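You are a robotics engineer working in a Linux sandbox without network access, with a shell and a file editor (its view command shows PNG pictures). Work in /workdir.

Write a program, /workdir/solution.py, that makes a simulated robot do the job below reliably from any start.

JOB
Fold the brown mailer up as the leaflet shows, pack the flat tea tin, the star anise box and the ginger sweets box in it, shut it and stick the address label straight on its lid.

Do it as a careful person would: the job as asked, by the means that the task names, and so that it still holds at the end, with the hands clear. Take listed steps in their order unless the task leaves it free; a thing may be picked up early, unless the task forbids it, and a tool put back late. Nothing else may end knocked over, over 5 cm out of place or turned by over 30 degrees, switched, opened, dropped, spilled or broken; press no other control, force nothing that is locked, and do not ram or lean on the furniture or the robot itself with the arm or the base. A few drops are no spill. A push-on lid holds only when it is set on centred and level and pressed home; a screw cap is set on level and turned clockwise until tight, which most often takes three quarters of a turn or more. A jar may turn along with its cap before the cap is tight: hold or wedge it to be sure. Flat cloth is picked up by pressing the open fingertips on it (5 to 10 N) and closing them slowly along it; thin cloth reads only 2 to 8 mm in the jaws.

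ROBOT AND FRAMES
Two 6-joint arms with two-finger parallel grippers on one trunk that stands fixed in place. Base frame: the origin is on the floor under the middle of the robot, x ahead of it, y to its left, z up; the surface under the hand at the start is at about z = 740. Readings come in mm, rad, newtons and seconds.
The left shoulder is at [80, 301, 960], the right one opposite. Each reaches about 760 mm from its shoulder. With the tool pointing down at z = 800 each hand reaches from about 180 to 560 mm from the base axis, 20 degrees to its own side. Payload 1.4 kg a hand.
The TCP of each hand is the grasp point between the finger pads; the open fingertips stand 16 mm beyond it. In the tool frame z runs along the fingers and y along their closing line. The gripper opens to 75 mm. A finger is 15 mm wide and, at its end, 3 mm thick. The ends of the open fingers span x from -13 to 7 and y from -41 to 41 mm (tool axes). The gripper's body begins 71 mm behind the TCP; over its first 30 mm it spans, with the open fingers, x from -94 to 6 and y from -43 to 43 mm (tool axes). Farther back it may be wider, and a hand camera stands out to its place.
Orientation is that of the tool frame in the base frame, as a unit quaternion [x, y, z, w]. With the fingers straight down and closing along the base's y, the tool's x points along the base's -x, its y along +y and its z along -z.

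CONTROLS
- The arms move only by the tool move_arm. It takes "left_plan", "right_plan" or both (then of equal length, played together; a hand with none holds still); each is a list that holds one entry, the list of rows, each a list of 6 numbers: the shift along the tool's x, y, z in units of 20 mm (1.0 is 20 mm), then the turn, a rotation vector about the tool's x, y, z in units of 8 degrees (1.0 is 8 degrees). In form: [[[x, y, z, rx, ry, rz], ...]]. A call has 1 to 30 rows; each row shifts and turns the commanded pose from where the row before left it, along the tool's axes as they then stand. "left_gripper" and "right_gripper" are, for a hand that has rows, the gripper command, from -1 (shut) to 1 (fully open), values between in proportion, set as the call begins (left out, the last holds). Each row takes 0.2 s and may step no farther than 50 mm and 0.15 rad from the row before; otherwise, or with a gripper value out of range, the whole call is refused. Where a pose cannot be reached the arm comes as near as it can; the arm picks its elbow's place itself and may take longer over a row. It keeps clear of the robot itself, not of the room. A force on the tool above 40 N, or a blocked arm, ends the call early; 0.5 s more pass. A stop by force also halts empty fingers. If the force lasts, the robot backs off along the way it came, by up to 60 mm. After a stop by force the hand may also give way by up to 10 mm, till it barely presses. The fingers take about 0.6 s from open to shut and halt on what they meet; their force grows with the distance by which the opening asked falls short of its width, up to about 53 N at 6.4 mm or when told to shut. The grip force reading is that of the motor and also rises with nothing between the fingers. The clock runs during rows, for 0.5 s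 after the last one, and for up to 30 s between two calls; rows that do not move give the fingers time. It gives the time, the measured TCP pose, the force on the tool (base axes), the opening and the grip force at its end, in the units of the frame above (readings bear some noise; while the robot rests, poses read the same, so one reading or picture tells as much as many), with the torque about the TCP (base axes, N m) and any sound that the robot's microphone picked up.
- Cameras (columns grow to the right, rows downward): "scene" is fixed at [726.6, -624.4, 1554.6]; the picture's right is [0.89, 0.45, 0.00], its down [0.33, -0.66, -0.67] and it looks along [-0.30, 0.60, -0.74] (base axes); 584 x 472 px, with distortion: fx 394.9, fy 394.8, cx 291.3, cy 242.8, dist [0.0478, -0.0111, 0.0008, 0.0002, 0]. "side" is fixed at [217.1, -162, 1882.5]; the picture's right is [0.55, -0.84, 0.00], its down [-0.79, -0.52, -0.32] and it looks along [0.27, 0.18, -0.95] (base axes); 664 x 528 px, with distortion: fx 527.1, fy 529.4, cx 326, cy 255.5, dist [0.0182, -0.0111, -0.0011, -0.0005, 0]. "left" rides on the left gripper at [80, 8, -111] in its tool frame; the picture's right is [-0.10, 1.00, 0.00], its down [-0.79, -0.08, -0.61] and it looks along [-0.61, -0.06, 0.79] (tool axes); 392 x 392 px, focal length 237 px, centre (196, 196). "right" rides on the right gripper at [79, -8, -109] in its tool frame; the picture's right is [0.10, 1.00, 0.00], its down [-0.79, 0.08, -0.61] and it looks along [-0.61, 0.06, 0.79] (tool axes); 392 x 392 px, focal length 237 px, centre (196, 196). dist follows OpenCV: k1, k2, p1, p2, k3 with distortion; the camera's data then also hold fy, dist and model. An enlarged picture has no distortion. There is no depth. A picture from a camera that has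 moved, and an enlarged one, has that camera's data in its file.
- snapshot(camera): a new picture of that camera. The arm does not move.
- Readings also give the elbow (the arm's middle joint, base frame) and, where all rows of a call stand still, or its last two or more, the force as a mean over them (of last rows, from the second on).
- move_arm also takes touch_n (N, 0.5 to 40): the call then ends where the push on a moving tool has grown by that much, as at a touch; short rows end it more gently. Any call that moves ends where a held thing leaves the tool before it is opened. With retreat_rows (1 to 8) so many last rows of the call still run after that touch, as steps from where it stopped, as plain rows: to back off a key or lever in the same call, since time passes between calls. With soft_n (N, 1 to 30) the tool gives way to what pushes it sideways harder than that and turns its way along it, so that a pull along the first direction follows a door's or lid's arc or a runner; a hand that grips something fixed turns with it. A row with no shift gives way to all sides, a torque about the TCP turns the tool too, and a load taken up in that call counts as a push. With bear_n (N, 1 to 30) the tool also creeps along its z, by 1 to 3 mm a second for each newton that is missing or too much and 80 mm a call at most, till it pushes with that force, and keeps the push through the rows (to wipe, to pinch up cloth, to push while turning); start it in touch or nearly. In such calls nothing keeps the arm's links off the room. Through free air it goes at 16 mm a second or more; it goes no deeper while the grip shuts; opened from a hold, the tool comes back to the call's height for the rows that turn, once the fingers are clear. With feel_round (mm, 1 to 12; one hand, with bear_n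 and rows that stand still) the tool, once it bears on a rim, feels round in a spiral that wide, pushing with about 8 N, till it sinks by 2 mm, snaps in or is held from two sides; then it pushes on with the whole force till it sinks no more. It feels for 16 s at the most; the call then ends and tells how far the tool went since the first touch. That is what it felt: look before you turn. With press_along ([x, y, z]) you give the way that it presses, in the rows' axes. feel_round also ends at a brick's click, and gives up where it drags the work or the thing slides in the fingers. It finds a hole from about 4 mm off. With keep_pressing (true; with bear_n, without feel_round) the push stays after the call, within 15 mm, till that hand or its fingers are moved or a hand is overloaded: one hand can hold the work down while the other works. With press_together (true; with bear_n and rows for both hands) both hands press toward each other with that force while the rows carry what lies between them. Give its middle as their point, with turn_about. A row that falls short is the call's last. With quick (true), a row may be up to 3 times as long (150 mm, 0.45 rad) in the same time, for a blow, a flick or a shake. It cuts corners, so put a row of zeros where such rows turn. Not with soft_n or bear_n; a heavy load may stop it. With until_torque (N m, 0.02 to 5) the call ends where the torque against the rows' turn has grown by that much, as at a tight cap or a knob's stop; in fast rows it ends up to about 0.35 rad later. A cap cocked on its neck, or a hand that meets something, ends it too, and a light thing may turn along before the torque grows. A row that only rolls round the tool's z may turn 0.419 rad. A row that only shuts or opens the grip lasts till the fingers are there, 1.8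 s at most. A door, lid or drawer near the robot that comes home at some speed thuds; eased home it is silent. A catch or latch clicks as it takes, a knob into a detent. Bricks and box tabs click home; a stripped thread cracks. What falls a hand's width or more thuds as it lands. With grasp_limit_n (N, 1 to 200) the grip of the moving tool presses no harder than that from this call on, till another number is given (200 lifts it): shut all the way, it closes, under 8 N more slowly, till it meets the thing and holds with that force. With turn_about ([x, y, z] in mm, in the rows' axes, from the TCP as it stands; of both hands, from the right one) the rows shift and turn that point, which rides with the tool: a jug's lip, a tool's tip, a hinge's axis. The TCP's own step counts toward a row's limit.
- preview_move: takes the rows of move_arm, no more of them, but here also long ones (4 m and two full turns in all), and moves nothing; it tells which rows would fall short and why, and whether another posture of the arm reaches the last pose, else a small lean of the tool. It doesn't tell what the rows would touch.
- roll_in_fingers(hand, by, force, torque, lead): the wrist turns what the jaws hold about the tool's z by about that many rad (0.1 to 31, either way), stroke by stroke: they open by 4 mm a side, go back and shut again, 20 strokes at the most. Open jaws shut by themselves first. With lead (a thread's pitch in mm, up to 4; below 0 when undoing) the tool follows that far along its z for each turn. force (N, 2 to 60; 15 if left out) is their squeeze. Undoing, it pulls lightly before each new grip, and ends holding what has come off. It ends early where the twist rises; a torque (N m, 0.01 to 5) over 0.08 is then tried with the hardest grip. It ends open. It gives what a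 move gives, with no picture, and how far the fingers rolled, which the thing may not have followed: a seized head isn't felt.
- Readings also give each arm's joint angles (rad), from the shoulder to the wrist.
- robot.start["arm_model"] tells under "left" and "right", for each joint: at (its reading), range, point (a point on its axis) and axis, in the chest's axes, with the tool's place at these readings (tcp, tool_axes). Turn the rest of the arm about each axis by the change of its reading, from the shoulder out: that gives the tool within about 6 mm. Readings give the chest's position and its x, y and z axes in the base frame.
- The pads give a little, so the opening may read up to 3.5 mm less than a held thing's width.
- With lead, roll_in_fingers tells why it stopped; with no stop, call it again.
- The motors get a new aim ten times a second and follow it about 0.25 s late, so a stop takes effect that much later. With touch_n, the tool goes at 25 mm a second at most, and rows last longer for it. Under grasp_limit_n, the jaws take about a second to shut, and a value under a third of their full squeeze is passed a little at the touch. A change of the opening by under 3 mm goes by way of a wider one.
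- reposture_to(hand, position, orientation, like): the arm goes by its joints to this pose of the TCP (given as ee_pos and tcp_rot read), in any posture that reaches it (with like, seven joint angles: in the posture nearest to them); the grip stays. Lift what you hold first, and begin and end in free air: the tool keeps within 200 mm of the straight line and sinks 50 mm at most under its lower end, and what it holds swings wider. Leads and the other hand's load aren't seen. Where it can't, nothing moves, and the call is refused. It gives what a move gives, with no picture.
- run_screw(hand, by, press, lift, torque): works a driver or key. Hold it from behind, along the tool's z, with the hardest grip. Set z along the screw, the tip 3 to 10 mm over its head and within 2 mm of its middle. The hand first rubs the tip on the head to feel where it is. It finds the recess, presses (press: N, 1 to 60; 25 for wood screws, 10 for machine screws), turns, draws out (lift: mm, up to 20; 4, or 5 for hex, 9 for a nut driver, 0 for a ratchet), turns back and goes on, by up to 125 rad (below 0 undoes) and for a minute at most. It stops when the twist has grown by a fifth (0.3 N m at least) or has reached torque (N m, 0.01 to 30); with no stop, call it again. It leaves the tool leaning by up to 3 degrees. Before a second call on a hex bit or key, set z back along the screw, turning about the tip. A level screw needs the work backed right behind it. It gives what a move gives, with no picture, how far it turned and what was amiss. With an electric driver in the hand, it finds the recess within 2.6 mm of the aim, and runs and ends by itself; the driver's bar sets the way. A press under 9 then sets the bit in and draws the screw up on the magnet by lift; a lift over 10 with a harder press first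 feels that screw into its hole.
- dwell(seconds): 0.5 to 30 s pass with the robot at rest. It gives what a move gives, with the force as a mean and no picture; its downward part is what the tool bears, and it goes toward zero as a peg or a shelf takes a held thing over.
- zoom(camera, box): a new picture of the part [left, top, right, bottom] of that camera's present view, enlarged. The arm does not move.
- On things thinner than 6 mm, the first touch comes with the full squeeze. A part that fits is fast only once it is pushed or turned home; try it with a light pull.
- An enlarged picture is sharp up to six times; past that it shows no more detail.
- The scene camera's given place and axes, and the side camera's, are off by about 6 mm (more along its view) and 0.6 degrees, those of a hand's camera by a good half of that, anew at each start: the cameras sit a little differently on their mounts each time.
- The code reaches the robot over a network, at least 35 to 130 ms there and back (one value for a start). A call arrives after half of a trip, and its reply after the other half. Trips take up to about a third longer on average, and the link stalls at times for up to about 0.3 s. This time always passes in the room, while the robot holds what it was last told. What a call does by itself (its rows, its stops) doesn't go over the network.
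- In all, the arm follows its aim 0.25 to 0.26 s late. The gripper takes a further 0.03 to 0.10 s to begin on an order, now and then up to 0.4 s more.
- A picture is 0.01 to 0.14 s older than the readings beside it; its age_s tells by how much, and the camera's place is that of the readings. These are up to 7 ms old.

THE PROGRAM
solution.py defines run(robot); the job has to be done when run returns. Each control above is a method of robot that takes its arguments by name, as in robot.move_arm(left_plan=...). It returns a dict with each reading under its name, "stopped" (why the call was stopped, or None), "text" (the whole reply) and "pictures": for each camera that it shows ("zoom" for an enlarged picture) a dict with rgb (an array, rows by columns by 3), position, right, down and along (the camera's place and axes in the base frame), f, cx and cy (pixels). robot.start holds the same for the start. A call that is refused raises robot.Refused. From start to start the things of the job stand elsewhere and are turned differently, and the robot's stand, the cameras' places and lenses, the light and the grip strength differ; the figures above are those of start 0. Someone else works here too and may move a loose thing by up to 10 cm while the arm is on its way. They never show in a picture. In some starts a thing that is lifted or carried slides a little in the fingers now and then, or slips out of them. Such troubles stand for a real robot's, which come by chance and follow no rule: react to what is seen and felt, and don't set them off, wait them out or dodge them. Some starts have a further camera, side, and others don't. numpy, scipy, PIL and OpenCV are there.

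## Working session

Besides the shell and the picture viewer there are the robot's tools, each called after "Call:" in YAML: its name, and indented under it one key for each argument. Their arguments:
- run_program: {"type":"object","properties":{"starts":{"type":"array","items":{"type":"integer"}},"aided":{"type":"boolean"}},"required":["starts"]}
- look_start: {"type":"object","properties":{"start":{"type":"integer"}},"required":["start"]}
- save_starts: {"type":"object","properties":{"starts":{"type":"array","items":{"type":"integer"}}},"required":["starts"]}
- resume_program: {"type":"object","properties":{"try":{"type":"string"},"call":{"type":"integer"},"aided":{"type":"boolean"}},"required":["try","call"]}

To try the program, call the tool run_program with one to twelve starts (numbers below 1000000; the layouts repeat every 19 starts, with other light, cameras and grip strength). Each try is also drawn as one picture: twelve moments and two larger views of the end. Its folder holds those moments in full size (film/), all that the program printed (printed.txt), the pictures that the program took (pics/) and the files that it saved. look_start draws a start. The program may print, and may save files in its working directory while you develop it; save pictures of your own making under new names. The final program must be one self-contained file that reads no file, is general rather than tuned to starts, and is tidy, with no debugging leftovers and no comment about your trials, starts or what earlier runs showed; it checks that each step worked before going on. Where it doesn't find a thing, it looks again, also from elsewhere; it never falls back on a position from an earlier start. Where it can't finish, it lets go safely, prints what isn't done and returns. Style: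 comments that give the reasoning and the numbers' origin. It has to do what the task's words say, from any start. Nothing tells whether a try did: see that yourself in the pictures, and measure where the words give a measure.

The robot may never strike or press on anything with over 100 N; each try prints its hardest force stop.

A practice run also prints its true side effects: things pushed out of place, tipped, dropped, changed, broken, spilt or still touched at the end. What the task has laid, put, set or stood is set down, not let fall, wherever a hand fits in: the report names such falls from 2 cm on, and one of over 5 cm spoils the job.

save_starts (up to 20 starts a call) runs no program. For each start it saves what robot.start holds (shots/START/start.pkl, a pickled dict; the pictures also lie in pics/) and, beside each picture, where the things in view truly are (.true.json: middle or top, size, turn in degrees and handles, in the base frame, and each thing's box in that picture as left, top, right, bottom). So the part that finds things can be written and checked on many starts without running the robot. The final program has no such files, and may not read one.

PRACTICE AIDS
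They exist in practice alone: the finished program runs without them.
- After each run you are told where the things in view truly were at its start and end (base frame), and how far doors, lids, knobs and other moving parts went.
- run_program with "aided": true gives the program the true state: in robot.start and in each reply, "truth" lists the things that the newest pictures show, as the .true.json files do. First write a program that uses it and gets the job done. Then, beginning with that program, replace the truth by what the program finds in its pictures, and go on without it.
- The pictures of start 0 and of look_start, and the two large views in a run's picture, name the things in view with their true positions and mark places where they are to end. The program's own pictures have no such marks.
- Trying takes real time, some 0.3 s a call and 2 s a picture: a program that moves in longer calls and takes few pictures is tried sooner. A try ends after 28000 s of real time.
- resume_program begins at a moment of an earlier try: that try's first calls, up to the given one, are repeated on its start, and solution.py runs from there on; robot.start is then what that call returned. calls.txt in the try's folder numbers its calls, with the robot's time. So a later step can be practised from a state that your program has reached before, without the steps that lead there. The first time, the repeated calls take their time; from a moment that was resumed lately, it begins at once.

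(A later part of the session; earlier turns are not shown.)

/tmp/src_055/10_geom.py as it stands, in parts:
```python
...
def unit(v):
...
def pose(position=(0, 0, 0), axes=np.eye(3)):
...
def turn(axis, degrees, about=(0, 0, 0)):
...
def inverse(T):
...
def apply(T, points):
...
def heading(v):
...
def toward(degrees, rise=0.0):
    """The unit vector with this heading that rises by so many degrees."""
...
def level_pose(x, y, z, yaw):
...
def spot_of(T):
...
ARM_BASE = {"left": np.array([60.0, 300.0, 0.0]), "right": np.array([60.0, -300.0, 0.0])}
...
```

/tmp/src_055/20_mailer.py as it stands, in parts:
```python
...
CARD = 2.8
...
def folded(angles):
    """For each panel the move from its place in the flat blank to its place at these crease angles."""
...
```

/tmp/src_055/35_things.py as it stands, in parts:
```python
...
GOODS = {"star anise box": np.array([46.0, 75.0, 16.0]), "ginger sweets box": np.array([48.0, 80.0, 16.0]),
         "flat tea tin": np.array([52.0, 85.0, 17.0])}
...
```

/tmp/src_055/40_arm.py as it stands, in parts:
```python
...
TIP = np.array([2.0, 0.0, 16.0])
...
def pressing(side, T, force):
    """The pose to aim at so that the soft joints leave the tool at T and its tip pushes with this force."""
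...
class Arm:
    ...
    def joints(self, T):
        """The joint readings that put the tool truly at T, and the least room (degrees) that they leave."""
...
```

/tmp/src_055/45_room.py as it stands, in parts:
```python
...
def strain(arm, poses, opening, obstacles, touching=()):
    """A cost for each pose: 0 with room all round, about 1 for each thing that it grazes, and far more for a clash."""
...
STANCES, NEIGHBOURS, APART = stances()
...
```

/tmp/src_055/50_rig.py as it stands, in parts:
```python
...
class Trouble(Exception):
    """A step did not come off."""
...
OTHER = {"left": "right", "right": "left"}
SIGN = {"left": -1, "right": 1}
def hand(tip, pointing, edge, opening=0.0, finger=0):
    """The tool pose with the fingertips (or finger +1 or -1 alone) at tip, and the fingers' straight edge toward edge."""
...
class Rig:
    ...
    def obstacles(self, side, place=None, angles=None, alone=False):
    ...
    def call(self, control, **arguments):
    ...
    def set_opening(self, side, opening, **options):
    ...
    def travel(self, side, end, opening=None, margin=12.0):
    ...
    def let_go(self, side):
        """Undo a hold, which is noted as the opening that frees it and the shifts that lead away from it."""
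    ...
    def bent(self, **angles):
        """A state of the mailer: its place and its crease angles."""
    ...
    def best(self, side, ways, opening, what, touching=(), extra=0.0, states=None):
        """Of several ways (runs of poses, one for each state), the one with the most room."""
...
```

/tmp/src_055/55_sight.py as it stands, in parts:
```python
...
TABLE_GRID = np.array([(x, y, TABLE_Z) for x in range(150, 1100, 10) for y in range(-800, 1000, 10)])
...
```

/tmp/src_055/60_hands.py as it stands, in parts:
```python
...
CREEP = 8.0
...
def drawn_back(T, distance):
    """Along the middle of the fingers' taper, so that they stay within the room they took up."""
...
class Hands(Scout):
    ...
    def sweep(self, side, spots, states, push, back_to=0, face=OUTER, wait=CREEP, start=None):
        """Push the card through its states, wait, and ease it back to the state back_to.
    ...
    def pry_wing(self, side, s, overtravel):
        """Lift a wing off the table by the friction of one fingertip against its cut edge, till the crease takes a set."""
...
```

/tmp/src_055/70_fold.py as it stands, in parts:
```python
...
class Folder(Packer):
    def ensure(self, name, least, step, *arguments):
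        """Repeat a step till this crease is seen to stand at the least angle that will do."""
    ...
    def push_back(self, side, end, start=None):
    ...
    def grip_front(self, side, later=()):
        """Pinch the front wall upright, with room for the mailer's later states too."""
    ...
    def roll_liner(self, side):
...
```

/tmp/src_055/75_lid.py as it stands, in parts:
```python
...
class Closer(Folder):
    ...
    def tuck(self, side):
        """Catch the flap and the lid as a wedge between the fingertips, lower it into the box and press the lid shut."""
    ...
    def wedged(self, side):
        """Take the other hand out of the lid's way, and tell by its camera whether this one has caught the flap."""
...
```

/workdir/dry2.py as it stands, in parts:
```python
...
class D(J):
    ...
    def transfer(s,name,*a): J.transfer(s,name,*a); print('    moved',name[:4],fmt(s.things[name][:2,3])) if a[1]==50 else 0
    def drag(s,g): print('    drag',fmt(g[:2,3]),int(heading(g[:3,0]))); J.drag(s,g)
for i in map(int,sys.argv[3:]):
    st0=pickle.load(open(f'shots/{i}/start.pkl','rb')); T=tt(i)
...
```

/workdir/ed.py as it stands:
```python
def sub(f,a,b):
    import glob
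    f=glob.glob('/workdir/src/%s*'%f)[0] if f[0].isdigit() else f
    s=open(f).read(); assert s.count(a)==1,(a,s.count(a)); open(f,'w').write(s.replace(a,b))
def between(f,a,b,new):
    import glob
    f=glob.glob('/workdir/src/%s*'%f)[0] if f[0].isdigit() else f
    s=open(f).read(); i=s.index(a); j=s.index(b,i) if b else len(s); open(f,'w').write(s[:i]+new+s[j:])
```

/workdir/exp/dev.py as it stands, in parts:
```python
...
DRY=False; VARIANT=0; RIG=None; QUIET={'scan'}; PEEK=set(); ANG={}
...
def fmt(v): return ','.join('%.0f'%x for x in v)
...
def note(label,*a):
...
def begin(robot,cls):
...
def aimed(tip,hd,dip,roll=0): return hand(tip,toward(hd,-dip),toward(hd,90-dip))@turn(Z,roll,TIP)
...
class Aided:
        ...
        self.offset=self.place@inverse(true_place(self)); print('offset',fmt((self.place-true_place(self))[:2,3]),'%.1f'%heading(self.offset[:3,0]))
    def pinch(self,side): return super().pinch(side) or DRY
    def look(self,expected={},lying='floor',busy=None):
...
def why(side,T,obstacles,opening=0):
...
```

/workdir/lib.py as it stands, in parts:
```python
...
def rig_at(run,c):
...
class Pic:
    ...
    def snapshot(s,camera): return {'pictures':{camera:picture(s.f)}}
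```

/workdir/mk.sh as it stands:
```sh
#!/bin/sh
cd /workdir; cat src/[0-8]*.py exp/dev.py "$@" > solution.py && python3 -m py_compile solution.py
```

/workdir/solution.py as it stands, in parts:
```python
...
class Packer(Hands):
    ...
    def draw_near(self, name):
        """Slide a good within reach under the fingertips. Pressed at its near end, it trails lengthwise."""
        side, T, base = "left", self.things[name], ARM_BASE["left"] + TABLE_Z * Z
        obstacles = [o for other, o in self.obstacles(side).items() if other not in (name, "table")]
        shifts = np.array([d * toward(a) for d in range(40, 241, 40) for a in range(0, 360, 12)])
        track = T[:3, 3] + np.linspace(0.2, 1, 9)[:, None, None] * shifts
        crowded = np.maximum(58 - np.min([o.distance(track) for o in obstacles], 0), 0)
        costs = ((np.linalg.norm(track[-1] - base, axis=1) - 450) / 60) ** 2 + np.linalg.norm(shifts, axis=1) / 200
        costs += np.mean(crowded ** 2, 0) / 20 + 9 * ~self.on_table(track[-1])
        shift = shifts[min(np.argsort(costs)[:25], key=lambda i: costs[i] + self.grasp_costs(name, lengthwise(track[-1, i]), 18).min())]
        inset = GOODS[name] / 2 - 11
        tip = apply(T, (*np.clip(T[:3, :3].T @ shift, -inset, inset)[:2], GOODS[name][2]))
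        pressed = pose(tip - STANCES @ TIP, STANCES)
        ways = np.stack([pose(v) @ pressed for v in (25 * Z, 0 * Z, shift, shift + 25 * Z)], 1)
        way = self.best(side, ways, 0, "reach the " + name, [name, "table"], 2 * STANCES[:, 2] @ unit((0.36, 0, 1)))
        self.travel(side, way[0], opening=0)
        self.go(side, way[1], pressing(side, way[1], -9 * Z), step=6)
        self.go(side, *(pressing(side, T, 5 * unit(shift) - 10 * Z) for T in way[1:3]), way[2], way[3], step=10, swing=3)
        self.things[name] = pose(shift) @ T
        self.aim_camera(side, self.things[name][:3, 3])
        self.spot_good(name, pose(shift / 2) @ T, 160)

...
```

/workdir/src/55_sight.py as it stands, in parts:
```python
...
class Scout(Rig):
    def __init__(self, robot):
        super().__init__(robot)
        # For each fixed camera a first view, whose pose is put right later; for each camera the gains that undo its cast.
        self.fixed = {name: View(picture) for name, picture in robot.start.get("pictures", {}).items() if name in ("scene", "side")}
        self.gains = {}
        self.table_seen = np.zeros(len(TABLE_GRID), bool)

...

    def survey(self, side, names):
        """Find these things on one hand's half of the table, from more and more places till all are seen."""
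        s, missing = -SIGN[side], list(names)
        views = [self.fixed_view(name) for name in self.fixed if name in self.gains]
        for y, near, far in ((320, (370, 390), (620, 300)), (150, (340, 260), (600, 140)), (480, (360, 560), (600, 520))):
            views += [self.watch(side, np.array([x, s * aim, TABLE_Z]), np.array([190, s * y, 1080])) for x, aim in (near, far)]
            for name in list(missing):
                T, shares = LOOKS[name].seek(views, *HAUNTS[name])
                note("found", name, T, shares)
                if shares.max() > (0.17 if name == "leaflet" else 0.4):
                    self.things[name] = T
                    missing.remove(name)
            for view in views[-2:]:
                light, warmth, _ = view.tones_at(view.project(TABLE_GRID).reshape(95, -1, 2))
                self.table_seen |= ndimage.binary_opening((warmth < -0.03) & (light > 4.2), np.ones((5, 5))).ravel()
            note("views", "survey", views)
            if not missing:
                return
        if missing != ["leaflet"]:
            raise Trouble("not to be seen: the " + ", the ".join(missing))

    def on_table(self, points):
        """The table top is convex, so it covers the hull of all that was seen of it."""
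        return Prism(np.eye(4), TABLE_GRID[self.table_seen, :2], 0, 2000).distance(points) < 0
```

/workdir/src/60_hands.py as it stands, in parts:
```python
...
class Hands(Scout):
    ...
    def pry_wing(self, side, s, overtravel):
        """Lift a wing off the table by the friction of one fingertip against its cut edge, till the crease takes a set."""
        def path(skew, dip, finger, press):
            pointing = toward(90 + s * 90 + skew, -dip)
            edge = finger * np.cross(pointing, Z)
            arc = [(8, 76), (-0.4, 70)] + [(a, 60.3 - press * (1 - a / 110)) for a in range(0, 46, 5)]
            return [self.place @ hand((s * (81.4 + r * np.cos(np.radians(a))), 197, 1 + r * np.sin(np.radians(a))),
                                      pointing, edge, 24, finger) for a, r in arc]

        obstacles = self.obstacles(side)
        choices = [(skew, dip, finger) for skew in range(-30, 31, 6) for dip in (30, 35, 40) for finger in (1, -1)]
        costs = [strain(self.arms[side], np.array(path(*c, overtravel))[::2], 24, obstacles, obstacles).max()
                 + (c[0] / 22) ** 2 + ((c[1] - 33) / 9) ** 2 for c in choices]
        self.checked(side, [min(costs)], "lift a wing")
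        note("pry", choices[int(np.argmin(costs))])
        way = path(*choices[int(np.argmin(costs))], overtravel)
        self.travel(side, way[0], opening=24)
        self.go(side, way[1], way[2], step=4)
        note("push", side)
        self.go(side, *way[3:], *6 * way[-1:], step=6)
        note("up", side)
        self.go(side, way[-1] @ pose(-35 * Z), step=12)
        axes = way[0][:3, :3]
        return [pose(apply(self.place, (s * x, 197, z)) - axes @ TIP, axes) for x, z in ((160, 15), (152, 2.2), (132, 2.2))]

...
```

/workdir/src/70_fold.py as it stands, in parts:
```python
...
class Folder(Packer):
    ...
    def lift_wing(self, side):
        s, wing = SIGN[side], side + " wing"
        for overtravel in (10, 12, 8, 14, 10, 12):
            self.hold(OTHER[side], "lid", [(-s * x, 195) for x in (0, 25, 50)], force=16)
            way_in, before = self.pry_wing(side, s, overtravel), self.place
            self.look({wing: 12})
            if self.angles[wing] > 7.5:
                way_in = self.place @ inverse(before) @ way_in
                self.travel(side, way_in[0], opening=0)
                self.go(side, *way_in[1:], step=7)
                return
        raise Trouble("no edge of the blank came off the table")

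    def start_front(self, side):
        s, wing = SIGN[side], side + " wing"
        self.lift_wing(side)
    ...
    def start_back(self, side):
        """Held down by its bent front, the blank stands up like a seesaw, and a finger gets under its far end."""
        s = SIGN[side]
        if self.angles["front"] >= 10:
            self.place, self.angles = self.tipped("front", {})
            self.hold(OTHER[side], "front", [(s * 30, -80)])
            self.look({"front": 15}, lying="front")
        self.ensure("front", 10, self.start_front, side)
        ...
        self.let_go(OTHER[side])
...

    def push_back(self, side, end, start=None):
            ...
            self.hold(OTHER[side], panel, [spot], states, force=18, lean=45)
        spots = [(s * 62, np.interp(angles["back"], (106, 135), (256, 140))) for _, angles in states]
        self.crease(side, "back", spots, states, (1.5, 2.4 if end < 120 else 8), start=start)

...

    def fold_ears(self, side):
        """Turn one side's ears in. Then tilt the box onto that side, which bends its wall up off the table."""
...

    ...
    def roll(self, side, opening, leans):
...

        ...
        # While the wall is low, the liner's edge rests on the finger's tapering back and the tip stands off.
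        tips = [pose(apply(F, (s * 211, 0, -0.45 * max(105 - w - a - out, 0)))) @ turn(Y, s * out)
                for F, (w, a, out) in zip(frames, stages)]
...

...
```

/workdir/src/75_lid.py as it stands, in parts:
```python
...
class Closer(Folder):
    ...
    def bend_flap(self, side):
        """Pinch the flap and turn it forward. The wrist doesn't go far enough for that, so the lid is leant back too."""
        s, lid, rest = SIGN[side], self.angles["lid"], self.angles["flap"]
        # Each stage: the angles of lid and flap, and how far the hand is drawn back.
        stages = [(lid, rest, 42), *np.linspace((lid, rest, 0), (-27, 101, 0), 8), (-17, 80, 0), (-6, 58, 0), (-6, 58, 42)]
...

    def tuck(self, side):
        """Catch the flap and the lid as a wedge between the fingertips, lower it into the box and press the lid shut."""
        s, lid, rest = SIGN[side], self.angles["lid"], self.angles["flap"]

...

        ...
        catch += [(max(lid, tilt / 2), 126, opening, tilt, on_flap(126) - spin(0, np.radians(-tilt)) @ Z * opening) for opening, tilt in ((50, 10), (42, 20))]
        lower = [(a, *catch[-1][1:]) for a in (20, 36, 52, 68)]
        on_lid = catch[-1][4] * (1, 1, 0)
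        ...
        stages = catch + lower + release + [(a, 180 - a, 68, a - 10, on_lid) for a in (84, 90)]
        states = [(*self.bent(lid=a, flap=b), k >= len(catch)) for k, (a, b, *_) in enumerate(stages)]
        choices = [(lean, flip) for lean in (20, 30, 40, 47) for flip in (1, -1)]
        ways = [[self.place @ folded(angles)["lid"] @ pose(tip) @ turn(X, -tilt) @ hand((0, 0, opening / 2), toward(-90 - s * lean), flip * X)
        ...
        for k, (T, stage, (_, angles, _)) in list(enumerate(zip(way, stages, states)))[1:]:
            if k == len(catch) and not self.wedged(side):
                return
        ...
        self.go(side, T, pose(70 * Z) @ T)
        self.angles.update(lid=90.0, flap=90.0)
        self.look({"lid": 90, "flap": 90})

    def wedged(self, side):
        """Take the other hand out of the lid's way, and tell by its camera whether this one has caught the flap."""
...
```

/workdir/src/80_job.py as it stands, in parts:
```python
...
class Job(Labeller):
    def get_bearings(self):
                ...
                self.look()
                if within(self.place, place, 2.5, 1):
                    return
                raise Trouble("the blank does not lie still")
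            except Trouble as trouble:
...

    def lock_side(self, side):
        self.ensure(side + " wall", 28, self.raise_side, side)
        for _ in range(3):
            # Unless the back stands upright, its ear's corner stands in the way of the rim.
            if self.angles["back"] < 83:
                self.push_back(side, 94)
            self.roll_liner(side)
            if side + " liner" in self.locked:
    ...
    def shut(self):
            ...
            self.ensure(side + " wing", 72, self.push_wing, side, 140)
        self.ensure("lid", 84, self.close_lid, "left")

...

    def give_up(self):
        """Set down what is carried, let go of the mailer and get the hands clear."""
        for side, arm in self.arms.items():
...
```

Call:
resume_program:
  try: "055_start68"
  call: 86
  aided: true

```text
start 68: the program ran to its end; ended at 255 s after 42 calls; force stops 0; side effects: none; picture: runs/056_start68/film.png
truly, at the start (base frame, mm): brown mailer middle [459.0, 90.0, 742.0], turned -118.0 degrees; flat tea tin middle [569.0, 395.0, 748.0], turned 111.0 degrees; brown mailer inside top [462.0, 88.0, 743.0], turned -118.0 degrees; star anise box middle [414.0, 466.0, 748.0], turned 112.0 degrees; ginger sweets box middle [760.0, 323.0, 748.0], turned -29.0 degrees; address label middle [452.0, -264.0, 815.0], turned -110.0 degrees; brown mailer right front ear middle [322.0, 32.0, 741.0], turned to 0.0 degrees (shut 90.0, open 0.0); brown mailer right inner wall middle [362.0, -88.0, 742.0], turned to 0.0 degrees (shut 90.0, open 0.0); brown mailer right wall top middle [380.0, -56.0, 742.0], turned to -0.0 degrees (shut 90.0, open 0.0); brown mailer right outer wall middle [398.0, -22.0, 742.0], turned to 0.0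 degrees (shut 90.0, open 0.0); brown mailer front wall middle [377.0, 135.0, 742.0], turned to 0.0 degrees (shut 90.0, open 0.0); brown mailer right back ear middle [484.0, -56.0, 742.0], turned to 0.0 degrees (shut 90.0, open 0.0); brown mailer back wall middle [541.0, 46.0, 742.0], turned to 0.0 degrees (shut 90.0, open 0.0); label feeder middle [488.0, -277.0, 777.0], turned -110.0 degrees; brown mailer right lid wing middle [571.0, -93.0, 742.0], turned to 0.0 degrees (shut 90.0, open 0.0); brown mailer left front ear middle [433.0, 236.0, 742.0], turned to 0.0 degrees (shut 90.0, open 0.0)
truly, at the end (base frame, mm): brown mailer middle [456.0, 87.0, 741.0], turned -118.0 degrees; flat tea tin middle [569.0, 395.0, 748.0], turned 111.0 degrees; brown mailer inside top [460.0, 85.0, 743.0], turned -118.0 degrees; star anise box middle [414.0, 466.0, 748.0], turned 112.0 degrees; ginger sweets box middle [761.0, 323.0, 748.0], turned -28.0 degrees; address label middle [452.0, -264.0, 815.0], turned -110.0 degrees; brown mailer left inner wall middle [550.0, 267.0, 742.0], turned to -0.0 degrees (shut 90.0, open 0.0); brown mailer left wall top middle [533.0, 234.0, 742.0], turned to -0.0 degrees (shut 90.0, open 0.0); brown mailer left back ear middle [592.0, 147.0, 742.0], turned to 0.0 degrees (shut 90.0, open 0.0); brown mailer left lid wing middle [671.0, 97.0, 742.0], turned to 0.0 degrees (shut 90.0, open 0.0); brown mailer left outer wall middle [515.0, 200.0, 742.0], turned to 0.0 degrees (shut 90.0, open 0.0); brown mailer right inner wall middle [362.0, -93.0, 742.0], turned to -0.0 degrees (shut 90.0, open 0.0); brown mailer right wall top middle [380.0, -60.0, 742.0], turned to -0.0 degrees (shut 90.0, open 0.0); brown mailer right outer wall middle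 [397.0, -27.0, 742.0], turned to 0.0 degrees (shut 90.0, open 0.0); brown mailer right front ear middle [321.0, 26.0, 742.0], turned to 0.0 degrees (shut 90.0, open 0.0); brown mailer left front ear middle [428.0, 233.0, 742.0], turned to 0.0 degrees (shut 90.0, open 0.0)
truly, parts that move: brown mailer right front ear turns from 90 (shut) to 0 (open) degrees: 0 at the start, 0 to 0 on the way, 0 at the end; brown mailer right inner wall turns from 90 (shut) to 0 (open) degrees: 0 at the start, 0 to 0 on the way, -0 at the end; brown mailer right wall top turns from 90 (shut) to 0 (open) degrees: -0 at the start, -0 to -0 on the way, -0 at the end; brown mailer right outer wall turns from 90 (shut) to 0 (open) degrees: 0 at the start, 0 to 0 on the way, 0 at the end; brown mailer front wall turns from 90 (shut) to 0 (open) degrees: 0 at the start, 0 to 0 on the way, 0 at the end; brown mailer right back ear turns from 90 (shut) to 0 (open) degrees: 0 at the start, 0 to 0 on the way, 0 at the end; brown mailer back wall turns from 90 (shut) to 0 (open) degrees: 0 at the start, 0 to 0 on the way, 0 at the end; brown mailer right lid wing turns from 90 (shut) to 0 (open) degrees: 0 at the start, 0 to 0 on the way, 0 at the end
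42 180 0 10: tip 1,1,-1 F -6,1,11 box 0,0,0; tip -8,-0,-1 F 6,-0,10 box 0,0,0; tip -29,-0,-14 F 6,1,4 box 0,0,0;
42 180 0 20: tip -1,1,-6 F 2,-0,15 box 0,0,0; tip -9,-0,-5 F 1,-0,16 box 0,0,0; tip -31,0,-18 F -0,1,13 box 0,0,0;
skip 42 0
42 90 0 10: tip -1,-1,-3 F 4,0,8 box 0,0,0; tip -10,-1,-3 F 4,-0,6 box 0,0,0; tip -30,-1,-17 F -2,0,6 box 0,0,0;
30 180 0 10: tip 1,0,-1 F 1,-0,13 box 0,0,0; tip -8,0,0 F 10,-0,10 box 0,0,0; tip -19,0,-1 F 9,0,9 box 0,0,0;
42 180 24 10: tip 2,0,-1 F -4,0,10 box 0,0,0; tip -20,0,-15 F 1,-1,5 box 2,-1,1; tip -27,-0,-14 F 8,0,2 box 2,-1,1;
42 135 0 10: tip 2,-2,-1 F 5,-0,7 box 0,0,0; tip -7,-2,-2 F 8,-0,7 box 0,0,0; tip -18,-3,-2 F 7,-1,7 box -1,0,0;
 real 44 cpu 1
```

```bash
cd /workdir && cat > exp/b.py <<'E'
def go(robot):
    rig=begin(robot,J); side='left'; arm=rig.arms[side]
    def where():
        t=rig.robot.things.get(name); return rig.things[name] if DRY else rig.offset@level_pose(*t['centre'][:2],740,t['yaw'])
    for name,dip,roll in [('flat tea tin',d,r) for d in (42,49,56) for r in (180,140,90)]+[('ginger sweets box',d,r) for d,r in ((57,70),(56,90),(53,115),(50,140),(48,180))]:
        T=where(); tip=apply(T,(0,0,17)) if 'tin' in name else apply(T,(14,30,16)) if T[0,1]<0 else apply(T,(-14,-30,16)); hd=heading(tip-ARM_BASE[side]); A=aimed(tip,hd,dip,roll); u=-toward(hd); F=10
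        if arm.joints(A)[1]<0: print('skip',dip,roll,arm.joints(A)[1]); continue
        rig.things[name]=T
        rig.travel(side,drawn_back(A,25),opening=0)
        if not DRY: rig.robot.snapshot(camera='left')
        rig.go(side,A,pressing(side,A,-F*Z),step=6); s=f'{name[:3]} {dip} {roll}:'
        for d in (0,10):
            rig.go(side,pressing(side,pose(d*u)@A,-F*Z+5*u),step=4); a=rig.arms[side]
            s+=f' tip {fmt(apply(a.pose,TIP)-tip)} F {fmt(a.force)} box {fmt(spot_of(where())-spot_of(T))};'
        print(s); rig.go(side,pose(10*u)@A,drawn_back(pose(10*u)@A,25))
TAIL=22
E
./mk.sh exp/a.py exp/b.py && OMP_NUM_THREADS=1 python3 dry.py 55:68 86 | cut -c1-60 | tail -8; cat /tmp/tt_a.txt | cut -c1-150 | tail -30
```

```text
fla 56 140: tip -36,-6,-24 F 0,0,0 box 0,0,0; tip -46,-8,-23
fla 56 90: tip -37,-7,-29 F 0,0,0 box 0,0,0; tip -47,-9,-28 
gin 57 70: tip -36,0,-37 F 0,0,0 box 0,0,0; tip -47,-0,-36 F
gin 56 90: tip -36,1,-35 F 0,0,0 box 0,0,0; tip -46,1,-35 F 
gin 53 115: tip -35,1,-34 F 0,0,0 box 0,0,0; tip -46,1,-34 F
skip 50 140 -0.21999153479926978
gin 48 180: tip -35,-0,-33 F 0,0,0 box 0,0,0; tip -46,-0,-33
dry ok: 65 calls, 124 s, cpu 1
4370_0435 transf prior 0/0 err [-0.1  0.  -0.3] sh 0.65 lid=6/2 2s
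4370_0449 transf prior 0/0 err [-0.   0.1 -0.3] sh 0.64 Lliner=94/99 Lwing=15/10 2s
4370_0465 grip_f prior 0/0 err [ 0.  -0.1 -0.2] sh 0.67 front=94/90 3s
4370_0474 crease prior 1/1 err [ 0.  -0.2 -0.3] sh 0.65 front=94/90 Rliner=93/99 3s
4370_0483 grip_f prior 2/1 err [ 0.8 -0.1 -0.2] sh 0.66 Rliner=94/99 4s
4370_0504 bend_f prior 3/0 err [ 0.4  0.3 -0.2] sh 0.68 Rliner=95/99 6s
4370_0517 wedged prior 1/0 err [-0.2  0.1 -0.1] sh 0.69 lid=5/0 8s
4370_0535 tuck prior 2/1 err [ 0.2 -0.7 -0.4] sh 0.66 Lwing=84/88 14s
3791_0257 grip_f prior 2/0 err [ 0.2 -0.   0. ] sh 0.77 Lwing=12/8 4s
3791_0267 crease prior 1/0 err [ 0.1 -0.1  0. ] sh 0.75 Lwing=12/8 2s
3791_0308 crease prior 1/0 err [ 1.1  0.1 -0.1] sh 0.74 Rliner=5/1 3s
3791_0321 carry prior 5/1 err [0.4 0.1 0.1] sh 0.72 Rliner=5/1 2s
3791_0384 crease prior 1/0 err [ 0.9 -0.3  0. ] sh 0.72 Lliner=95/99 5s
3791_0519 bend_f prior 3/1 err [-0.1  1.7 -0.2] sh 0.56 front=97/90 LBear=90/82? 5s
3791_0532 wedged prior 2/0 err [-0.7 -0.4 -0.1] sh 0.62 flap=124/133 7s
3791_0562 fetch_ prior 0/0 err [ 0.  -0.1 -0.4] sh 0.66 front=94/89 2s
3791_0583 stick_ prior 2/1 err [ 1.  -0.1 -0.4] sh 0.61 lid=87/91 flap=83/88? 2s
4971_0253 carry prior 3/0 err [ 0.4 -0.2 -0.2] sh 0.77 front=94/90 2s
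3235_0324 crease prior 0/0 err [-1.6 -0.8 -0. ] sh 0.67 front=94/90 4s
3235_0361 carry prior 2/0 err [ 0.2 -0.2 -0. ] sh 0.80 Lrim=83/79 Lliner=95/101 2s
3235_0369 crease prior 1/0 err [ 0.7 -0.5  0.1] sh 0.75 Lrim=83/79 Lliner=95/101 3s
3235_0403 carry prior 2/0 err [ 0.7 -0.1  0.2] sh 0.69 front=93/90 Lrim=83/79 Lliner=97/101 2s
3235_0410 fold_r prior 1/0 err [-0.6 -0.1 -0. ] sh 0.73 Lrim=83/78 Lliner=96/101 2s
3235_0435 transf prior 0/0 err [0.3 0.2 0.3] sh 0.69 Lrim=83/78 Lliner=95/101 2s
3235_0450 transf prior 2/1 err [-0.2  0.   0.1] sh 0.68 Lrim=83/78 Lliner=96/101 2s
3235_0459 pack_g prior 1/0 err [-0.2  0.1  0.2] sh 0.73 Lrim=83/78 Lliner=95/101 2s
3235_0466 grip_f prior 2/0 err [-0.  0. -0.] sh 0.73 Lrim=83/78 Lliner=96/101 3s
```

Call:
resume_program:
  try: "055_start68"
  call: 86
  aided: true

```text
start 68: the program ran to its end; ended at 318 s after 84 calls; force stops 0; side effects: none; picture: runs/057_start68/film.png
truly, at the start (base frame, mm): brown mailer middle [459.0, 90.0, 742.0], turned -118.0 degrees; flat tea tin middle [569.0, 395.0, 748.0], turned 111.0 degrees; brown mailer inside top [462.0, 88.0, 743.0], turned -118.0 degrees; star anise box middle [414.0, 466.0, 748.0], turned 112.0 degrees; ginger sweets box middle [760.0, 323.0, 748.0], turned -29.0 degrees; address label middle [452.0, -264.0, 815.0], turned -110.0 degrees; brown mailer right front ear middle [322.0, 32.0, 741.0], turned to 0.0 degrees (shut 90.0, open 0.0); brown mailer right inner wall middle [362.0, -88.0, 742.0], turned to 0.0 degrees (shut 90.0, open 0.0); brown mailer right wall top middle [380.0, -56.0, 742.0], turned to -0.0 degrees (shut 90.0, open 0.0); brown mailer right outer wall middle [398.0, -22.0, 742.0], turned to 0.0 degrees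 (shut 90.0, open 0.0); brown mailer front wall middle [377.0, 135.0, 742.0], turned to 0.0 degrees (shut 90.0, open 0.0); brown mailer right back ear middle [484.0, -56.0, 742.0], turned to 0.0 degrees (shut 90.0, open 0.0); brown mailer back wall middle [541.0, 46.0, 742.0], turned to 0.0 degrees (shut 90.0, open 0.0); label feeder middle [488.0, -277.0, 777.0], turned -110.0 degrees; brown mailer right lid wing middle [571.0, -93.0, 742.0], turned to 0.0 degrees (shut 90.0, open 0.0); brown mailer left front ear middle [433.0, 236.0, 742.0], turned to 0.0 degrees (shut 90.0, open 0.0)
truly, at the end (base frame, mm): brown mailer middle [459.0, 90.0, 742.0], turned -118.0 degrees; flat tea tin middle [544.0, 387.0, 748.0], turned 111.0 degrees; brown mailer inside top [462.0, 88.0, 743.0], turned -118.0 degrees; star anise box middle [414.0, 466.0, 748.0], turned 112.0 degrees; ginger sweets box middle [724.0, 376.0, 748.0], turned -31.0 degrees; address label middle [452.0, -264.0, 815.0], turned -110.0 degrees; brown mailer left inner wall middle [555.0, 269.0, 741.0], turned to 0.0 degrees (shut 90.0, open 0.0); brown mailer left wall top middle [538.0, 236.0, 742.0], turned to 0.0 degrees (shut 90.0, open 0.0); brown mailer left outer wall middle [520.0, 203.0, 742.0], turned to -0.0 degrees (shut 90.0, open 0.0); brown mailer left back ear middle [595.0, 149.0, 742.0], turned to 0.0 degrees (shut 90.0, open 0.0); brown mailer right inner wall middle [362.0, -88.0, 742.0], turned to 0.0 degrees (shut 90.0, open 0.0); brown mailer left lid wing middle [673.0, 97.0, 742.0], turned to 0.0 degrees (shut 90.0, open 0.0); brown mailer right wall top middle [380.0, -56.0, 742.0], turned to -0.0 degrees (shut 90.0, open 0.0); brown mailer left front ear middle [433.0,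 236.0, 742.0], turned to 0.0 degrees (shut 90.0, open 0.0); brown mailer right outer wall middle [398.0, -22.0, 742.0], turned to 0.0 degrees (shut 90.0, open 0.0); brown mailer right front ear middle [322.0, 32.0, 741.0], turned to 0.0 degrees (shut 90.0, open 0.0)
truly, parts that move: brown mailer right front ear turns from 90 (shut) to 0 (open) degrees: 0 at the start, 0 to 0 on the way, 0 at the end; brown mailer right inner wall turns from 90 (shut) to 0 (open) degrees: 0 at the start, 0 to 0 on the way, 0 at the end; brown mailer right wall top turns from 90 (shut) to 0 (open) degrees: -0 at the start, -0 to -0 on the way, -0 at the end; brown mailer right outer wall turns from 90 (shut) to 0 (open) degrees: 0 at the start, 0 to 0 on the way, 0 at the end; brown mailer front wall turns from 90 (shut) to 0 (open) degrees: 0 at the start, 0 to 0 on the way, 0 at the end; brown mailer right back ear turns from 90 (shut) to 0 (open) degrees: 0 at the start, 0 to 0 on the way, 0 at the end; brown mailer back wall turns from 90 (shut) to 0 (open) degrees: 0 at the start, 0 to 0 on the way, 0 at the end; brown mailer right lid wing turns from 90 (shut) to 0 (open) degrees: 0 at the start, 0 to 0 on the way, 0 at the end
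fla 42 180: tip -1,0,-1 F 2,1,10 box 1,-0,0; tip -11,-2,-0 F 2,-0,9 box 1,-0,0;
fla 42 140: tip -2,-1,-1 F 2,0,9 box 0,0,0; tip -12,-2,-1 F 2,-0,7 box 0,0,0;
fla 42 90: tip -3,-0,-3 F 0,0,9 box 1,-0,0; tip -13,-3,-3 F 1,0,7 box 1,-0,0;
fla 49 180: tip -2,0,-1 F -2,-0,12 box 2,1,0; tip -8,-2,-0 F 5,2,8 box -4,-1,0;
fla 49 140: tip -3,1,-1 F 2,0,12 box 3,1,0; tip -9,0,-1 F 5,1,6 box -2,-1,0;
fla 49 90: tip -5,-0,-3 F 1,-0,10 box 0,0,0; tip -11,-1,-3 F 5,2,6 box -6,-2,0;
fla 56 180: tip -4,-0,-1 F 2,1,14 box 1,-0,0; tip -8,-0,-1 F 1,-0,9 box -2,-1,0;
fla 56 140: tip -6,-1,-2 F -2,1,13 box 1,-0,1; tip -10,-1,-1 F 5,1,8 box -2,-1,1;
fla 56 90: tip -7,0,-3 F -1,-1,10 box 1,-0,0; tip -13,-1,-3 F 3,1,8 box -5,-2,-1;
gin 57 70: tip -15,0,-16 F 6,0,6 box -17,57,-3; tip -23,0,-15 F 9,0,2 box -17,57,-3;
gin 56 90: tip -4,-0,-4 F -6,-1,9 box -0,-1,0; tip -10,-1,-3 F 7,1,7 box -6,-2,0;
gin 53 115: tip -5,-0,-4 F -4,-0,11 box 0,0,0; tip -9,-1,-3 F 6,1,8 box -4,-1,1;
gin 50 140: tip -4,-1,-2 F 2,1,12 box 2,-0,0; tip -8,-1,-1 F 8,2,6 box -2,-1,0;
gin 48 180: tip -3,-1,-2 F 3,1,14 box 2,-0,0; tip -7,-1,-1 F 8,1,7 box -2,0,0;
 real 83 cpu 2
```

```bash
cd /workdir && tail -9 runs/055_start67/log.txt | cut -c1-170; grep -h "lift a wing" runs/05[45]*/log.txt; cat > /tmp/d.py <<'E'
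exec(open('lib.py').read()); import re
c=int(re.search(r'#(\d+) == lay',open('runs/055_start67/log.txt').read())[1])
r=rig_at('55:67',c+2); print({n:fmt(spot_of(T)) for n,T in r.things.items()},spot_of(r.place)); s=-1; self=r; side='left'
def path(skew, dip, finger, press):
    pointing = toward(90 + s * 90 + skew, -dip); edge = finger * np.cross(pointing, Z)
    arc = [(8, 76), (-0.4, 70)] + [(a, 60.3 - press * (1 - a / 110)) for a in range(0, 46, 5)]
    return [self.place @ hand((s * (81.4 + r * np.cos(np.radians(a))), 197, 1 + r * np.sin(np.radians(a))), pointing, edge, 24, finger) for a, r in arc]
ob=self.obstacles(side); print(np.degrees(r.arms[side].terms[:6]))
for skew in range(-6,43,6):
  for dip in (30,40):
    print(skew,dip,[('%.1f'%strain(r.arms[side],np.array(path(skew,dip,f,10)),24,ob,ob).max(),fmt(np.degrees(r.arms[side].joints(path(skew,dip,f,10)[0])[0]))) for f in (1,-1)])
E
OMP_NUM_THREADS=1 python3 /tmp/d.py; tail -5 /tmp/tt_a.txt; awk '{for(i=1;i<=NF;i++) if($i ~ /=.*\//){split($i,a,/[=\/?]/); if(a[2]-a[3]>7||a[3]-a[2]>7) print $1,$2,$i}}' /tmp/tt_a.txt | grep -v liner
```

```text
    found flat t err -1,3,0 sh 85
#92 gripped: |l tip -290,-121,28 err -1,2,-1 F -0,0,-3 op 51.5
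    found flat t err -1,3,0 sh 89
#113 look drag: 421,86,-87 sh 88
#128 look drag: 424,88,-83 sh 88
#129 == lay_out t=271: box 426,94,742 y-83
#139 look lift_w: 426,89,-84 sh 86 Lwing=8
TROUBLE raise_walls the left hand can't reach [601. 282. 763.] ['ensure', 'start_back', 'ensure', 'start_front', 'lift_wing', 'travel']
#140 == end t=302: box 427,95,742 y-84 Lwing=8
{'star anise box': '573,400,133', 'ginger sweets box': '699,398,118', 'feeder': '499,-251,-93', 'leaflet': '647,-405,-81', 'flat tea tin': '340,441,117'} [424.1  88.3 -83.2]
[-0.2  0.  -0.  -3.1 -0.7 -0.5]
-6 30 [('10000.0', '12,94,14,94,-58,-20'), ('10000.0', '13,94,14,96,-57,157')]
-6 40 [('10000.0', '10,91,14,89,-49,-13'), ('10000.0', '11,87,24,85,-48,165')]
0 30 [('10000.0', '12,94,14,85,-59,-10'), ('10000.0', '13,81,42,72,-59,168')]
0 40 [('10000.0', '10,91,14,82,-49,-5'), ('10000.0', '11,74,50,64,-49,174')]
6 30 [('10000.0', '13,94,14,75,-59,1'), ('10000.0', '13,71,62,50,-59,-179')]
6 40 [('10000.0', '11,91,14,75,-49,4'), ('10000.0', '10,67,64,49,-49,-175')]
12 30 [('10000.0', '13,94,14,65,-59,12'), ('10000.0', '12,64,77,30,-59,-166')]
12 40 [('10000.0', '11,91,14,69,-49,13'), ('10000.0', '10,62,75,35,-49,-165')]
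18 30 [('1.5', '13,84,36,44,-57,23'), ('10000.0', '11,60,87,13,-57,-153')]
18 40 [('46.6', '11,87,24,57,-48,21'), ('10000.0', '9,58,84,23,-47,-155')]
24 30 [('1.4', '13,75,57,25,-55,33'), ('10000.0', '10,57,96,-2,-53,-142')]
24 40 [('0.0', '11,75,49,38,-46,29'), ('10000.0', '8,55,92,11,-44,-146')]
30 30 [('1.4', '13,69,69,10,-52,42'), ('10000.0', '8,55,102,-14,-49,-132')]
30 40 [('0.0', '11,69,62,25,-43,37'), ('10000.0', '6,53,97,2,-41,-137')]
36 30 [('1.6', '13,65,79,-2,-48,49'), ('10000.0', '7,54,107,-24,-44,-124')]
36 40 [('0.0', '11,65,72,14,-40,45'), ('10000.0', '5,51,102,-7,-36,-129')]
42 30 [('1.8', '12,63,87,-12,-44,56'), ('55.0', '5,54,111,-32,-38,-117')]
42 40 [('0.0', '11,61,80,5,-36,51'), ('10000.0', '3,50,105,-13,-32,-121')]
3235_0518 wedged prior 7/0 err [ 0.2 -0.3  0. ] sh 0.61 lid=4/1 Lrim=83/78 Lliner=96/101 7s
3235_0536 tuck prior 8/1 err [-0.3 -0.8  0.1] sh 0.70 Rwing=85/89 Lrim=83/78 Lliner=97/101 Lwing=86/89 9s
3235_0548 fetch_ prior 1/0 err [-0.3 -0.7  0.1] sh 0.68 Lrim=83/78 Lliner=97/101 Lwing=86/89 2s
3235_0569 stick_ prior 1/1 err [ 0.8 -0.7 -0.2] sh 0.68 Rwing=85/89 Lrim=83/78 Lliner=97/101 Lwing=86/89 2s
9488_0451 grip_f prior 1/0 err [-1.4 -0.  -0.1] sh 0.63 Rwall=83/90 Rliner=95/98 5s
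3791_0519 bend_f LBear=90/82?
3791_0532 wedged flap=124/133
```

```bash
cd /workdir && cat > /tmp/d.py <<'E'
exec(open('lib.py').read()); import re
r=rig_at('55:74',312); self=r; print(spot_of(r.place),{k:round(v) for k,v in r.angles.items() if v>3})
side='left'; s=-1; now=r.angles
for yaw in (0,8):
  P=r.place@turn(Z,yaw)
  for far in (dict(back=92,lid=-14,w=-22),dict(back=92,lid=-5,w=-25),dict(back=92,lid=-25,w=0),dict(back=92,lid=-25,w=-22)):
    states=[(P,now),(P,{**now,'back':far['back'],'lid':far['lid'],'left wing':far['w']})]
    out=[]
    for lean in range(20,91,10):
      for flip in (1,-1):
        p=toward(-90-s*lean); G=hand((s*108,190,CARD/2),p,flip*np.cross(p,Z))
        Ts=[P@folded(a)['left wing']@G for _,a in states]
        c=[strain(r.arms[side],T[None],10,r.obstacles(side,*st),['left wing'])[0] for T,st in zip(Ts,states)]
        k=int(np.argmax(c)); out.append((max(c),lean,flip,np.round(c,1),why(side,Ts[k],r.obstacles(side,*states[k]),10)))
    print(yaw,far)
    for o in sorted(out,key=lambda o:o[0])[:2]: print('   ',*o[1:])
E
OMP_NUM_THREADS=1 python3 /tmp/d.py
```

```text
[409.1 107.2 -80.4] {'front': 89, 'back': 76, 'right front ear': 89, 'right back ear': 82, 'right wall': 11, 'right liner': 4, 'left front ear': 91, 'left back ear': 86, 'left wall': 41, 'left wing': 7}
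0 {'back': 92, 'lid': -14, 'w': -22}
    20 1 [   16.3 10000. ] -126/63/155 room -3 q -6,50,56,91,-22,-99 own 95 | lid 4@-37,-28 | flap -9@-80,-80 | left wing 4@1,-16
    20 -1 [    1. 10000.] -126/63/-25 room -3 q 4,56,54,91,-19,71 own 90 | left wing 4@-8,-16
0 {'back': 92, 'lid': -5, 'w': -25}
    20 -1 [1.  1.2] -112/69/-7 room 11 q 4,45,70,77,-18,68 own 98 | left wing 4@1,-16
    30 -1 [0.8 3.4] -110/59/-5 room 7 q 7,50,66,81,-27,64 own 95 | left wing 4@-8,-16
0 {'back': 92, 'lid': -25, 'w': 0}
    50 -1 [1.1 3.9] -99/36/-29 room 7 q 14,55,74,81,-47,83 own 92 | left wing 4@-1,-28
    60 -1 [6.3 4.5] -81/31/-14 room 27 q 16,45,96,52,-58,91 own 99 | left liner -4@-80,-54 | left wing 4@1,-16
0 {'back': 92, 'lid': -25, 'w': -22}
    20 1 [   16.3 10000. ] -137/55/141 room -32 q -5,75,14,120,-25,-101 own 75 | lid 4@-37,-28 | flap -9@-80,-80 | left wing 4@1,-16
    20 -1 [    1. 10000.] -137/55/-39 room -30 q 5,80,14,118,-20,70 own 70 | left wing 4@1,-16
8 {'back': 92, 'lid': -14, 'w': -22}
    20 -1 [1.4 2.7] -118/63/-25 room 7 q 7,47,71,81,-21,77 own 97 | left wing 4@1,-16
    30 -1 [1.1 7.1] -111/54/-19 room 6 q 10,50,71,82,-30,72 own 95 | left wing 4@-8,-16
8 {'back': 92, 'lid': -5, 'w': -25}
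    40 -1 [1.  1.1] -101/49/-4 room 13 q 12,47,79,75,-37,64 own 97 | left wing 4@1,-16
    30 -1 [1.1 0.9] -86/59/-24 room 12 q 10,31,98,57,-30,106 own 106 | left wing 4@-8,-16
8 {'back': 92, 'lid': -25, 'w': 0}
    70 1 [0.9 0.9] -81/18/156 room 17 q 14,43,90,65,-70,-82 own 100 | left wing 4@-13,-28
    60 1 [0.9 1. ] -85/27/154 room 19 q 11,42,85,69,-61,-79 own 100 | left wing 4@-1,-28
8 {'back': 92, 'lid': -25, 'w': -22}
    20 1 [   16. 10000.] -129/55/141 room -17 q -2,62,38,105,-27,-95 own 86 | lid 4@-37,-28 | flap -9@-80,-80 | left wing 4@-8,-16
    20 -1 [    1.4 10000. ] -129/55/-39 room -13 q 7,63,46,101,-22,75 own 85 | left wing 4@-8,-16
```

```bash
cd /workdir && cat > /tmp/e.py <<'E'
from ed import *
# frame
sub('55','self.table_seen = np.zeros(len(TABLE_GRID), bool)','self.table_seen = np.zeros((0, 3))')
sub('55','''                self.table_seen |= ndimage.binary_opening((warmth < -0.03) & (light > 4.2), np.ones((5, 5))).ravel()
''','''                blue = ndimage.binary_opening((warmth < -0.03) & (light > 4.2), np.ones((5, 5)))
                self.table_seen = np.r_[self.table_seen, TABLE_GRID[blue.ravel()]]
''')
sub('55','TABLE_GRID[self.table_seen, :2]','self.table_seen[:, :2]')
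sub('55','''    def survey(self''','''    def centre_frame(self):
        """The fixed cameras misplace the blank by up to 30 mm, so both arms seem shifted by as much. Shift all back."""
        shift = np.mean([arm.terms[18:20] for arm in self.arms.values()], 0)
        back = pose((*-shift, 0))
        for arm in self.arms.values():
            arm.terms[18:20] -= shift
        for view in self.fixed.values():
            view.camera = back @ view.camera
        self.place, self.table_seen = back @ self.place, apply(back, self.table_seen)
        self.things = {name: back @ T for name, T in self.things.items()}

    def survey(self''')
sub('80','''2.5, 1):
                    return
''','''2.5, 1):
                    return self.centre_frame()
''')
sub('exp/dev.py','''    def pinch(self,side)''','''    def centre_frame(self):
        P=self.place; super().centre_frame(); self.offset=self.place@inverse(P)@self.offset; print('centred',fmt((self.place-P)[:2,3]),'offset',fmt((self.place-inverse(self.offset)@self.place)[:2,3]))
    def pinch(self,side)''')
# draw near
sub('65','''        inset = GOODS[name] / 2 - 11
''','''        inset = GOODS[name] / 2 - 9
''')
between('65','        pressed = pose(tip - STANCES','        self.travel(side, way[0], opening=0)','''        # Only the pads' ends grip well enough, and they touch only where the fingers dip by over 45 degrees.
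        steep = STANCES[STANCES[:, 2, 2] < -0.75]
        steep = np.r_[steep, [hand(tip, toward(a, -49), edge)[:3, :3] for a in range(-40, 41, 10) for edge in (Y, -Y)]]
        ways = np.stack([pose(tip + v - steep @ TIP, steep) for v in (25 * Z, 0 * Z, shift, shift + 25 * Z)], 1)
        way = self.best(side, ways, 0, "reach the " + name, [name, "table"], 2 * steep[:, 2] @ unit((0.36, 0, 1)))
''')
# way in under the wing
between('60','        axes = way[0][:3, :3]\n','\n    def drag','')
between('70','            way_in, before = self.pry_wing','        raise Trouble("no edge','''            self.pry_wing(side, s, overtravel)
            self.look({wing: 12})
            if self.angles[wing] > 7.5:
                choices = [(skew, flip) for skew in range(-42, 43, 6) for flip in (1, -1)]
                ways = [[self.place @ hand((s * x, 197, z), toward(90 + s * 90 + skew, -32), flip * toward(skew + 90))
                         for x, z in ((160, 15), (152, 2.2), (132, 2.2))] for skew, flip in choices]
                way = self.best(side, ways, 0, "get under the wing", [wing, "table"], [(skew / 30) ** 2 for skew, _ in choices])
                self.travel(side, way[0], opening=0)
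                self.go(side, *way[1:], step=7)
                return
''')
sub('70','(106, 135), (256, 140)','(106, 135), (256, 116)')
sub('70','2.4 if end < 120 else 8','2.4 if end < 120 else 11')
# pinch and bend
sub('70','''    def fold_ears(self''','''    def bend_pinched(self, side, panel, grips, far, rest, push):
        """Pinch a panel in the best of these grips, take the creases to the angles far, and ease them back to where they rest."""
        def between(a, b, n):
            return [self.bent(**{name: a[name] + t * (b[name] - a[name]) for name in far}) for t in np.linspace(0, 1, n)]

        states = [self.bent(), *between(self.angles, far, 8), *between(far, rest, 3), self.bent(**rest)]
        frames = [place @ folded(angles)[panel] for place, angles in states]
        ways = [[F @ grip @ pose(-42 * Z * (k in (0, len(frames) - 1))) for k, F in enumerate(frames)] for grip in grips]
        way = self.best(side, ways, 10, "bend the " + panel, [panel], states=states)
        self.travel(side, way[0], opening=40)
        if self.go(side, way[1], step=12) and self.pinch(side):
            self.go(side, *(pressing(side, T, push * self.place[:3, 1]) for T in way[2:9]), step=8, swing=5)
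            note("swept", side)
            self.call("dwell", seconds=CREEP)
            self.go(side, *way[10:12], step=10)
        self.set_opening(side, 30)
        self.go(side, self.arms[side].goal @ pose(-42 * Z))
        self.look(rest)

    def square_back(self, side):
        """Stand the back upright by one wing of its lid, and take the bend out of that wing."""
        s, wing = SIGN[side], side + " wing"
        grips = [hand((s * 108, 190, CARD / 2), toward(-90 - s * lean), flip * X) for lean in range(15, 66, 10) for flip in (1, -1)]
        self.bend_pinched(side, wing, grips, {"back": 92, "lid": -2, wing: -22}, {"back": 87, "lid": 1, wing: -2}, -1)

    def fold_ears(self''')
between('75','        s, lid, rest = SIGN[side], self.angles["lid"], self.angles["flap"]\n        # Each stage: the angles of lid and flap, and how','\n    def tuck','''        s = SIGN[side]
        grips = [hand((s * x, 282, CARD / 2), toward(-90 - s * lean), flip * X) for x in (35, 50) for lean in range(25, 62, 6) for flip in (1, -1)]
        self.bend_pinched(side, "flap", grips, {"lid": -27, "flap": 101}, {"lid": -5, "flap": 58}, 4)
''')
between('80','            # Unless the back stands upright','            self.roll_liner(side)','''            self.clear_liners_way(side)
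''')
sub('80','''    def lock_side(self''','''    def clear_liners_way(self, side):
        """A back that leans outward lifts its ear into the rim's way, and a wing that is bent forward catches the liner."""
        if not self.locked:
            self.square_back(side)
        for _ in range(2):
            wing_tip = apply(folded(self.angles)[side + " wing"], (SIGN[side] * 141.7, 190, CARD))
            if wing_tip[1] < 54:
                self.square_back(side)
            elif self.angles["back"] < 83:
                self.push_back(side, 94)

    def lock_side(self''')
# roll: begin farther from the robot
sub('70','''        tips = [pose(apply(F, (s * 211, 0, -0.45''','''        tips = [pose(apply(F, (s * 211, 0.3 * (90 - w), -0.45''')
# tuck
sub('75','for a in (20, 36, 52, 68)]','for a in (20, 36, 52, 68) if a > lid]')
sub('75','''        states = [(*self.bent(lid=a, flap=b), k >= len(catch)) for k, (a, b, *_) in enumerate(stages)]
''','''        # Pulled by the lid, the back comes upright. By then the other hand is out of the way.
        backs = np.interp([stage[0] for stage in stages], (10, 20), (self.angles["back"], 90))
        states = [(*self.bent(lid=a, flap=b, back=backs[k]), k >= len(catch)) for k, (a, b, *_) in enumerate(stages)]
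''')
sub('75','not self.wedged(side):','not self.wedged(side, catch[-1][0]):')
sub('75','''        self.angles.update(lid=90.0, flap=90.0)
''','''        self.angles["back"] = 90.0
''')
between('75','    def wedged','','''    def wedged(self, side, lid):
        """Take the other hand out of the lid's way, and tell by its camera whether this one has caught the flap."""
        self.holding[side] = 75, [-50 * self.arms[side].pose[:3, 2]]
        self.let_go(OTHER[side])
        self.look({"lid": lid, "flap": 125})
        if self.angles["flap"] > 100:
            return self.holding.pop(side)
        self.let_go(side)
        self.look({"lid": lid, "flap": 60})

    def press_lid(self, side):
        states = [self.bent(lid=a, flap=180 - a) for a in np.linspace(self.angles["lid"], 92, 4)]
        self.sweep(side, [(0, 215)], states, (8, 20))
        self.look({"lid": 90, "flap": 90})
''')
between('80','        self.ensure("lid", 84','\n    def give_up','''        self.ensure("lid", 86, self.close_lid, "left")

    def close_lid(self, side):
        flap_tip = apply(folded(self.angles)["flap"], (0, 305, 0))
        if flap_tip[1] > -68 and flap_tip[2] < 64:
            return self.press_lid(side)
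        if OTHER[side] not in self.holding and self.angles["lid"] < 20:
            self.grip_front(OTHER[side], [self.bent(flap=75)])
        self.ensure("flap", 46, self.bend_flap, side)
        self.tuck(side)
''')
E
PYTHONPATH=. python3 /tmp/e.py && ./mk.sh exp/a.py && (OMP_NUM_THREADS=1 python3 dry2.py raise_walls shut 0 1 2 > /tmp/a1.txt 2>&1 & OMP_NUM_THREADS=1 python3 dry2.py lay_out raise_walls 1 10 11 15 16 > /tmp/a2.txt 2>&1; wait; cat /tmp/a1.txt /tmp/a2.txt | grep -v 'max [12]\.\|drag\|moved')
```

```text
== layout 0 412,105 118.0
    l fold the flap cost max 3.4 at 0, mean 2.0
    l set the star anise box down cost max 3.3 at 0, mean 3.3
    243 calls 683 s cpu 55
== layout 1 412,105 -105.0
    l fold the flap cost max 3.0 at 0, mean 1.9
    l set the star anise box down cost max 3.3 at 0, mean 3.3
    drew star 330,480 -> 313,639
    248 calls 717 s cpu 40
== layout 2 412,105 -91.0
    l set the star anise box down cost max 3.3 at 0, mean 3.3
    245 calls 701 s cpu 40
== layout 1 340,54 -105.0
    drew flat 249,297 -> 323,525
    l get under the wing cost max 10.1 at 1, mean 6.7
    101 calls 300 s cpu 23
== layout 10 408,74 -109.0
    l get under the wing cost max 3.8 at 1, mean 1.7
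    79 calls 256 s cpu 21
== layout 11 459,90 -118.0
    drew ging 760,323 -> 640,323
    l get under the wing cost max 12.0 at 1, mean 4.6
    l fold the flap cost max 3.4 at 0, mean 2.1
    82 calls 278 s cpu 19
== layout 15 434,121 -132.0
    drew ging 711,170 -> 672,178
    l get under the wing cost max 6.6 at 2, mean 4.5
    111 calls 331 s cpu 17
== layout 16 362,-35 -116.0
    drew ging 665,58 -> 545,266
    l get under the wing cost max 5.9 at 1, mean 3.0
    l fold the flap cost max 3.4 at 0, mean 1.9
    111 calls 331 s cpu 17
```

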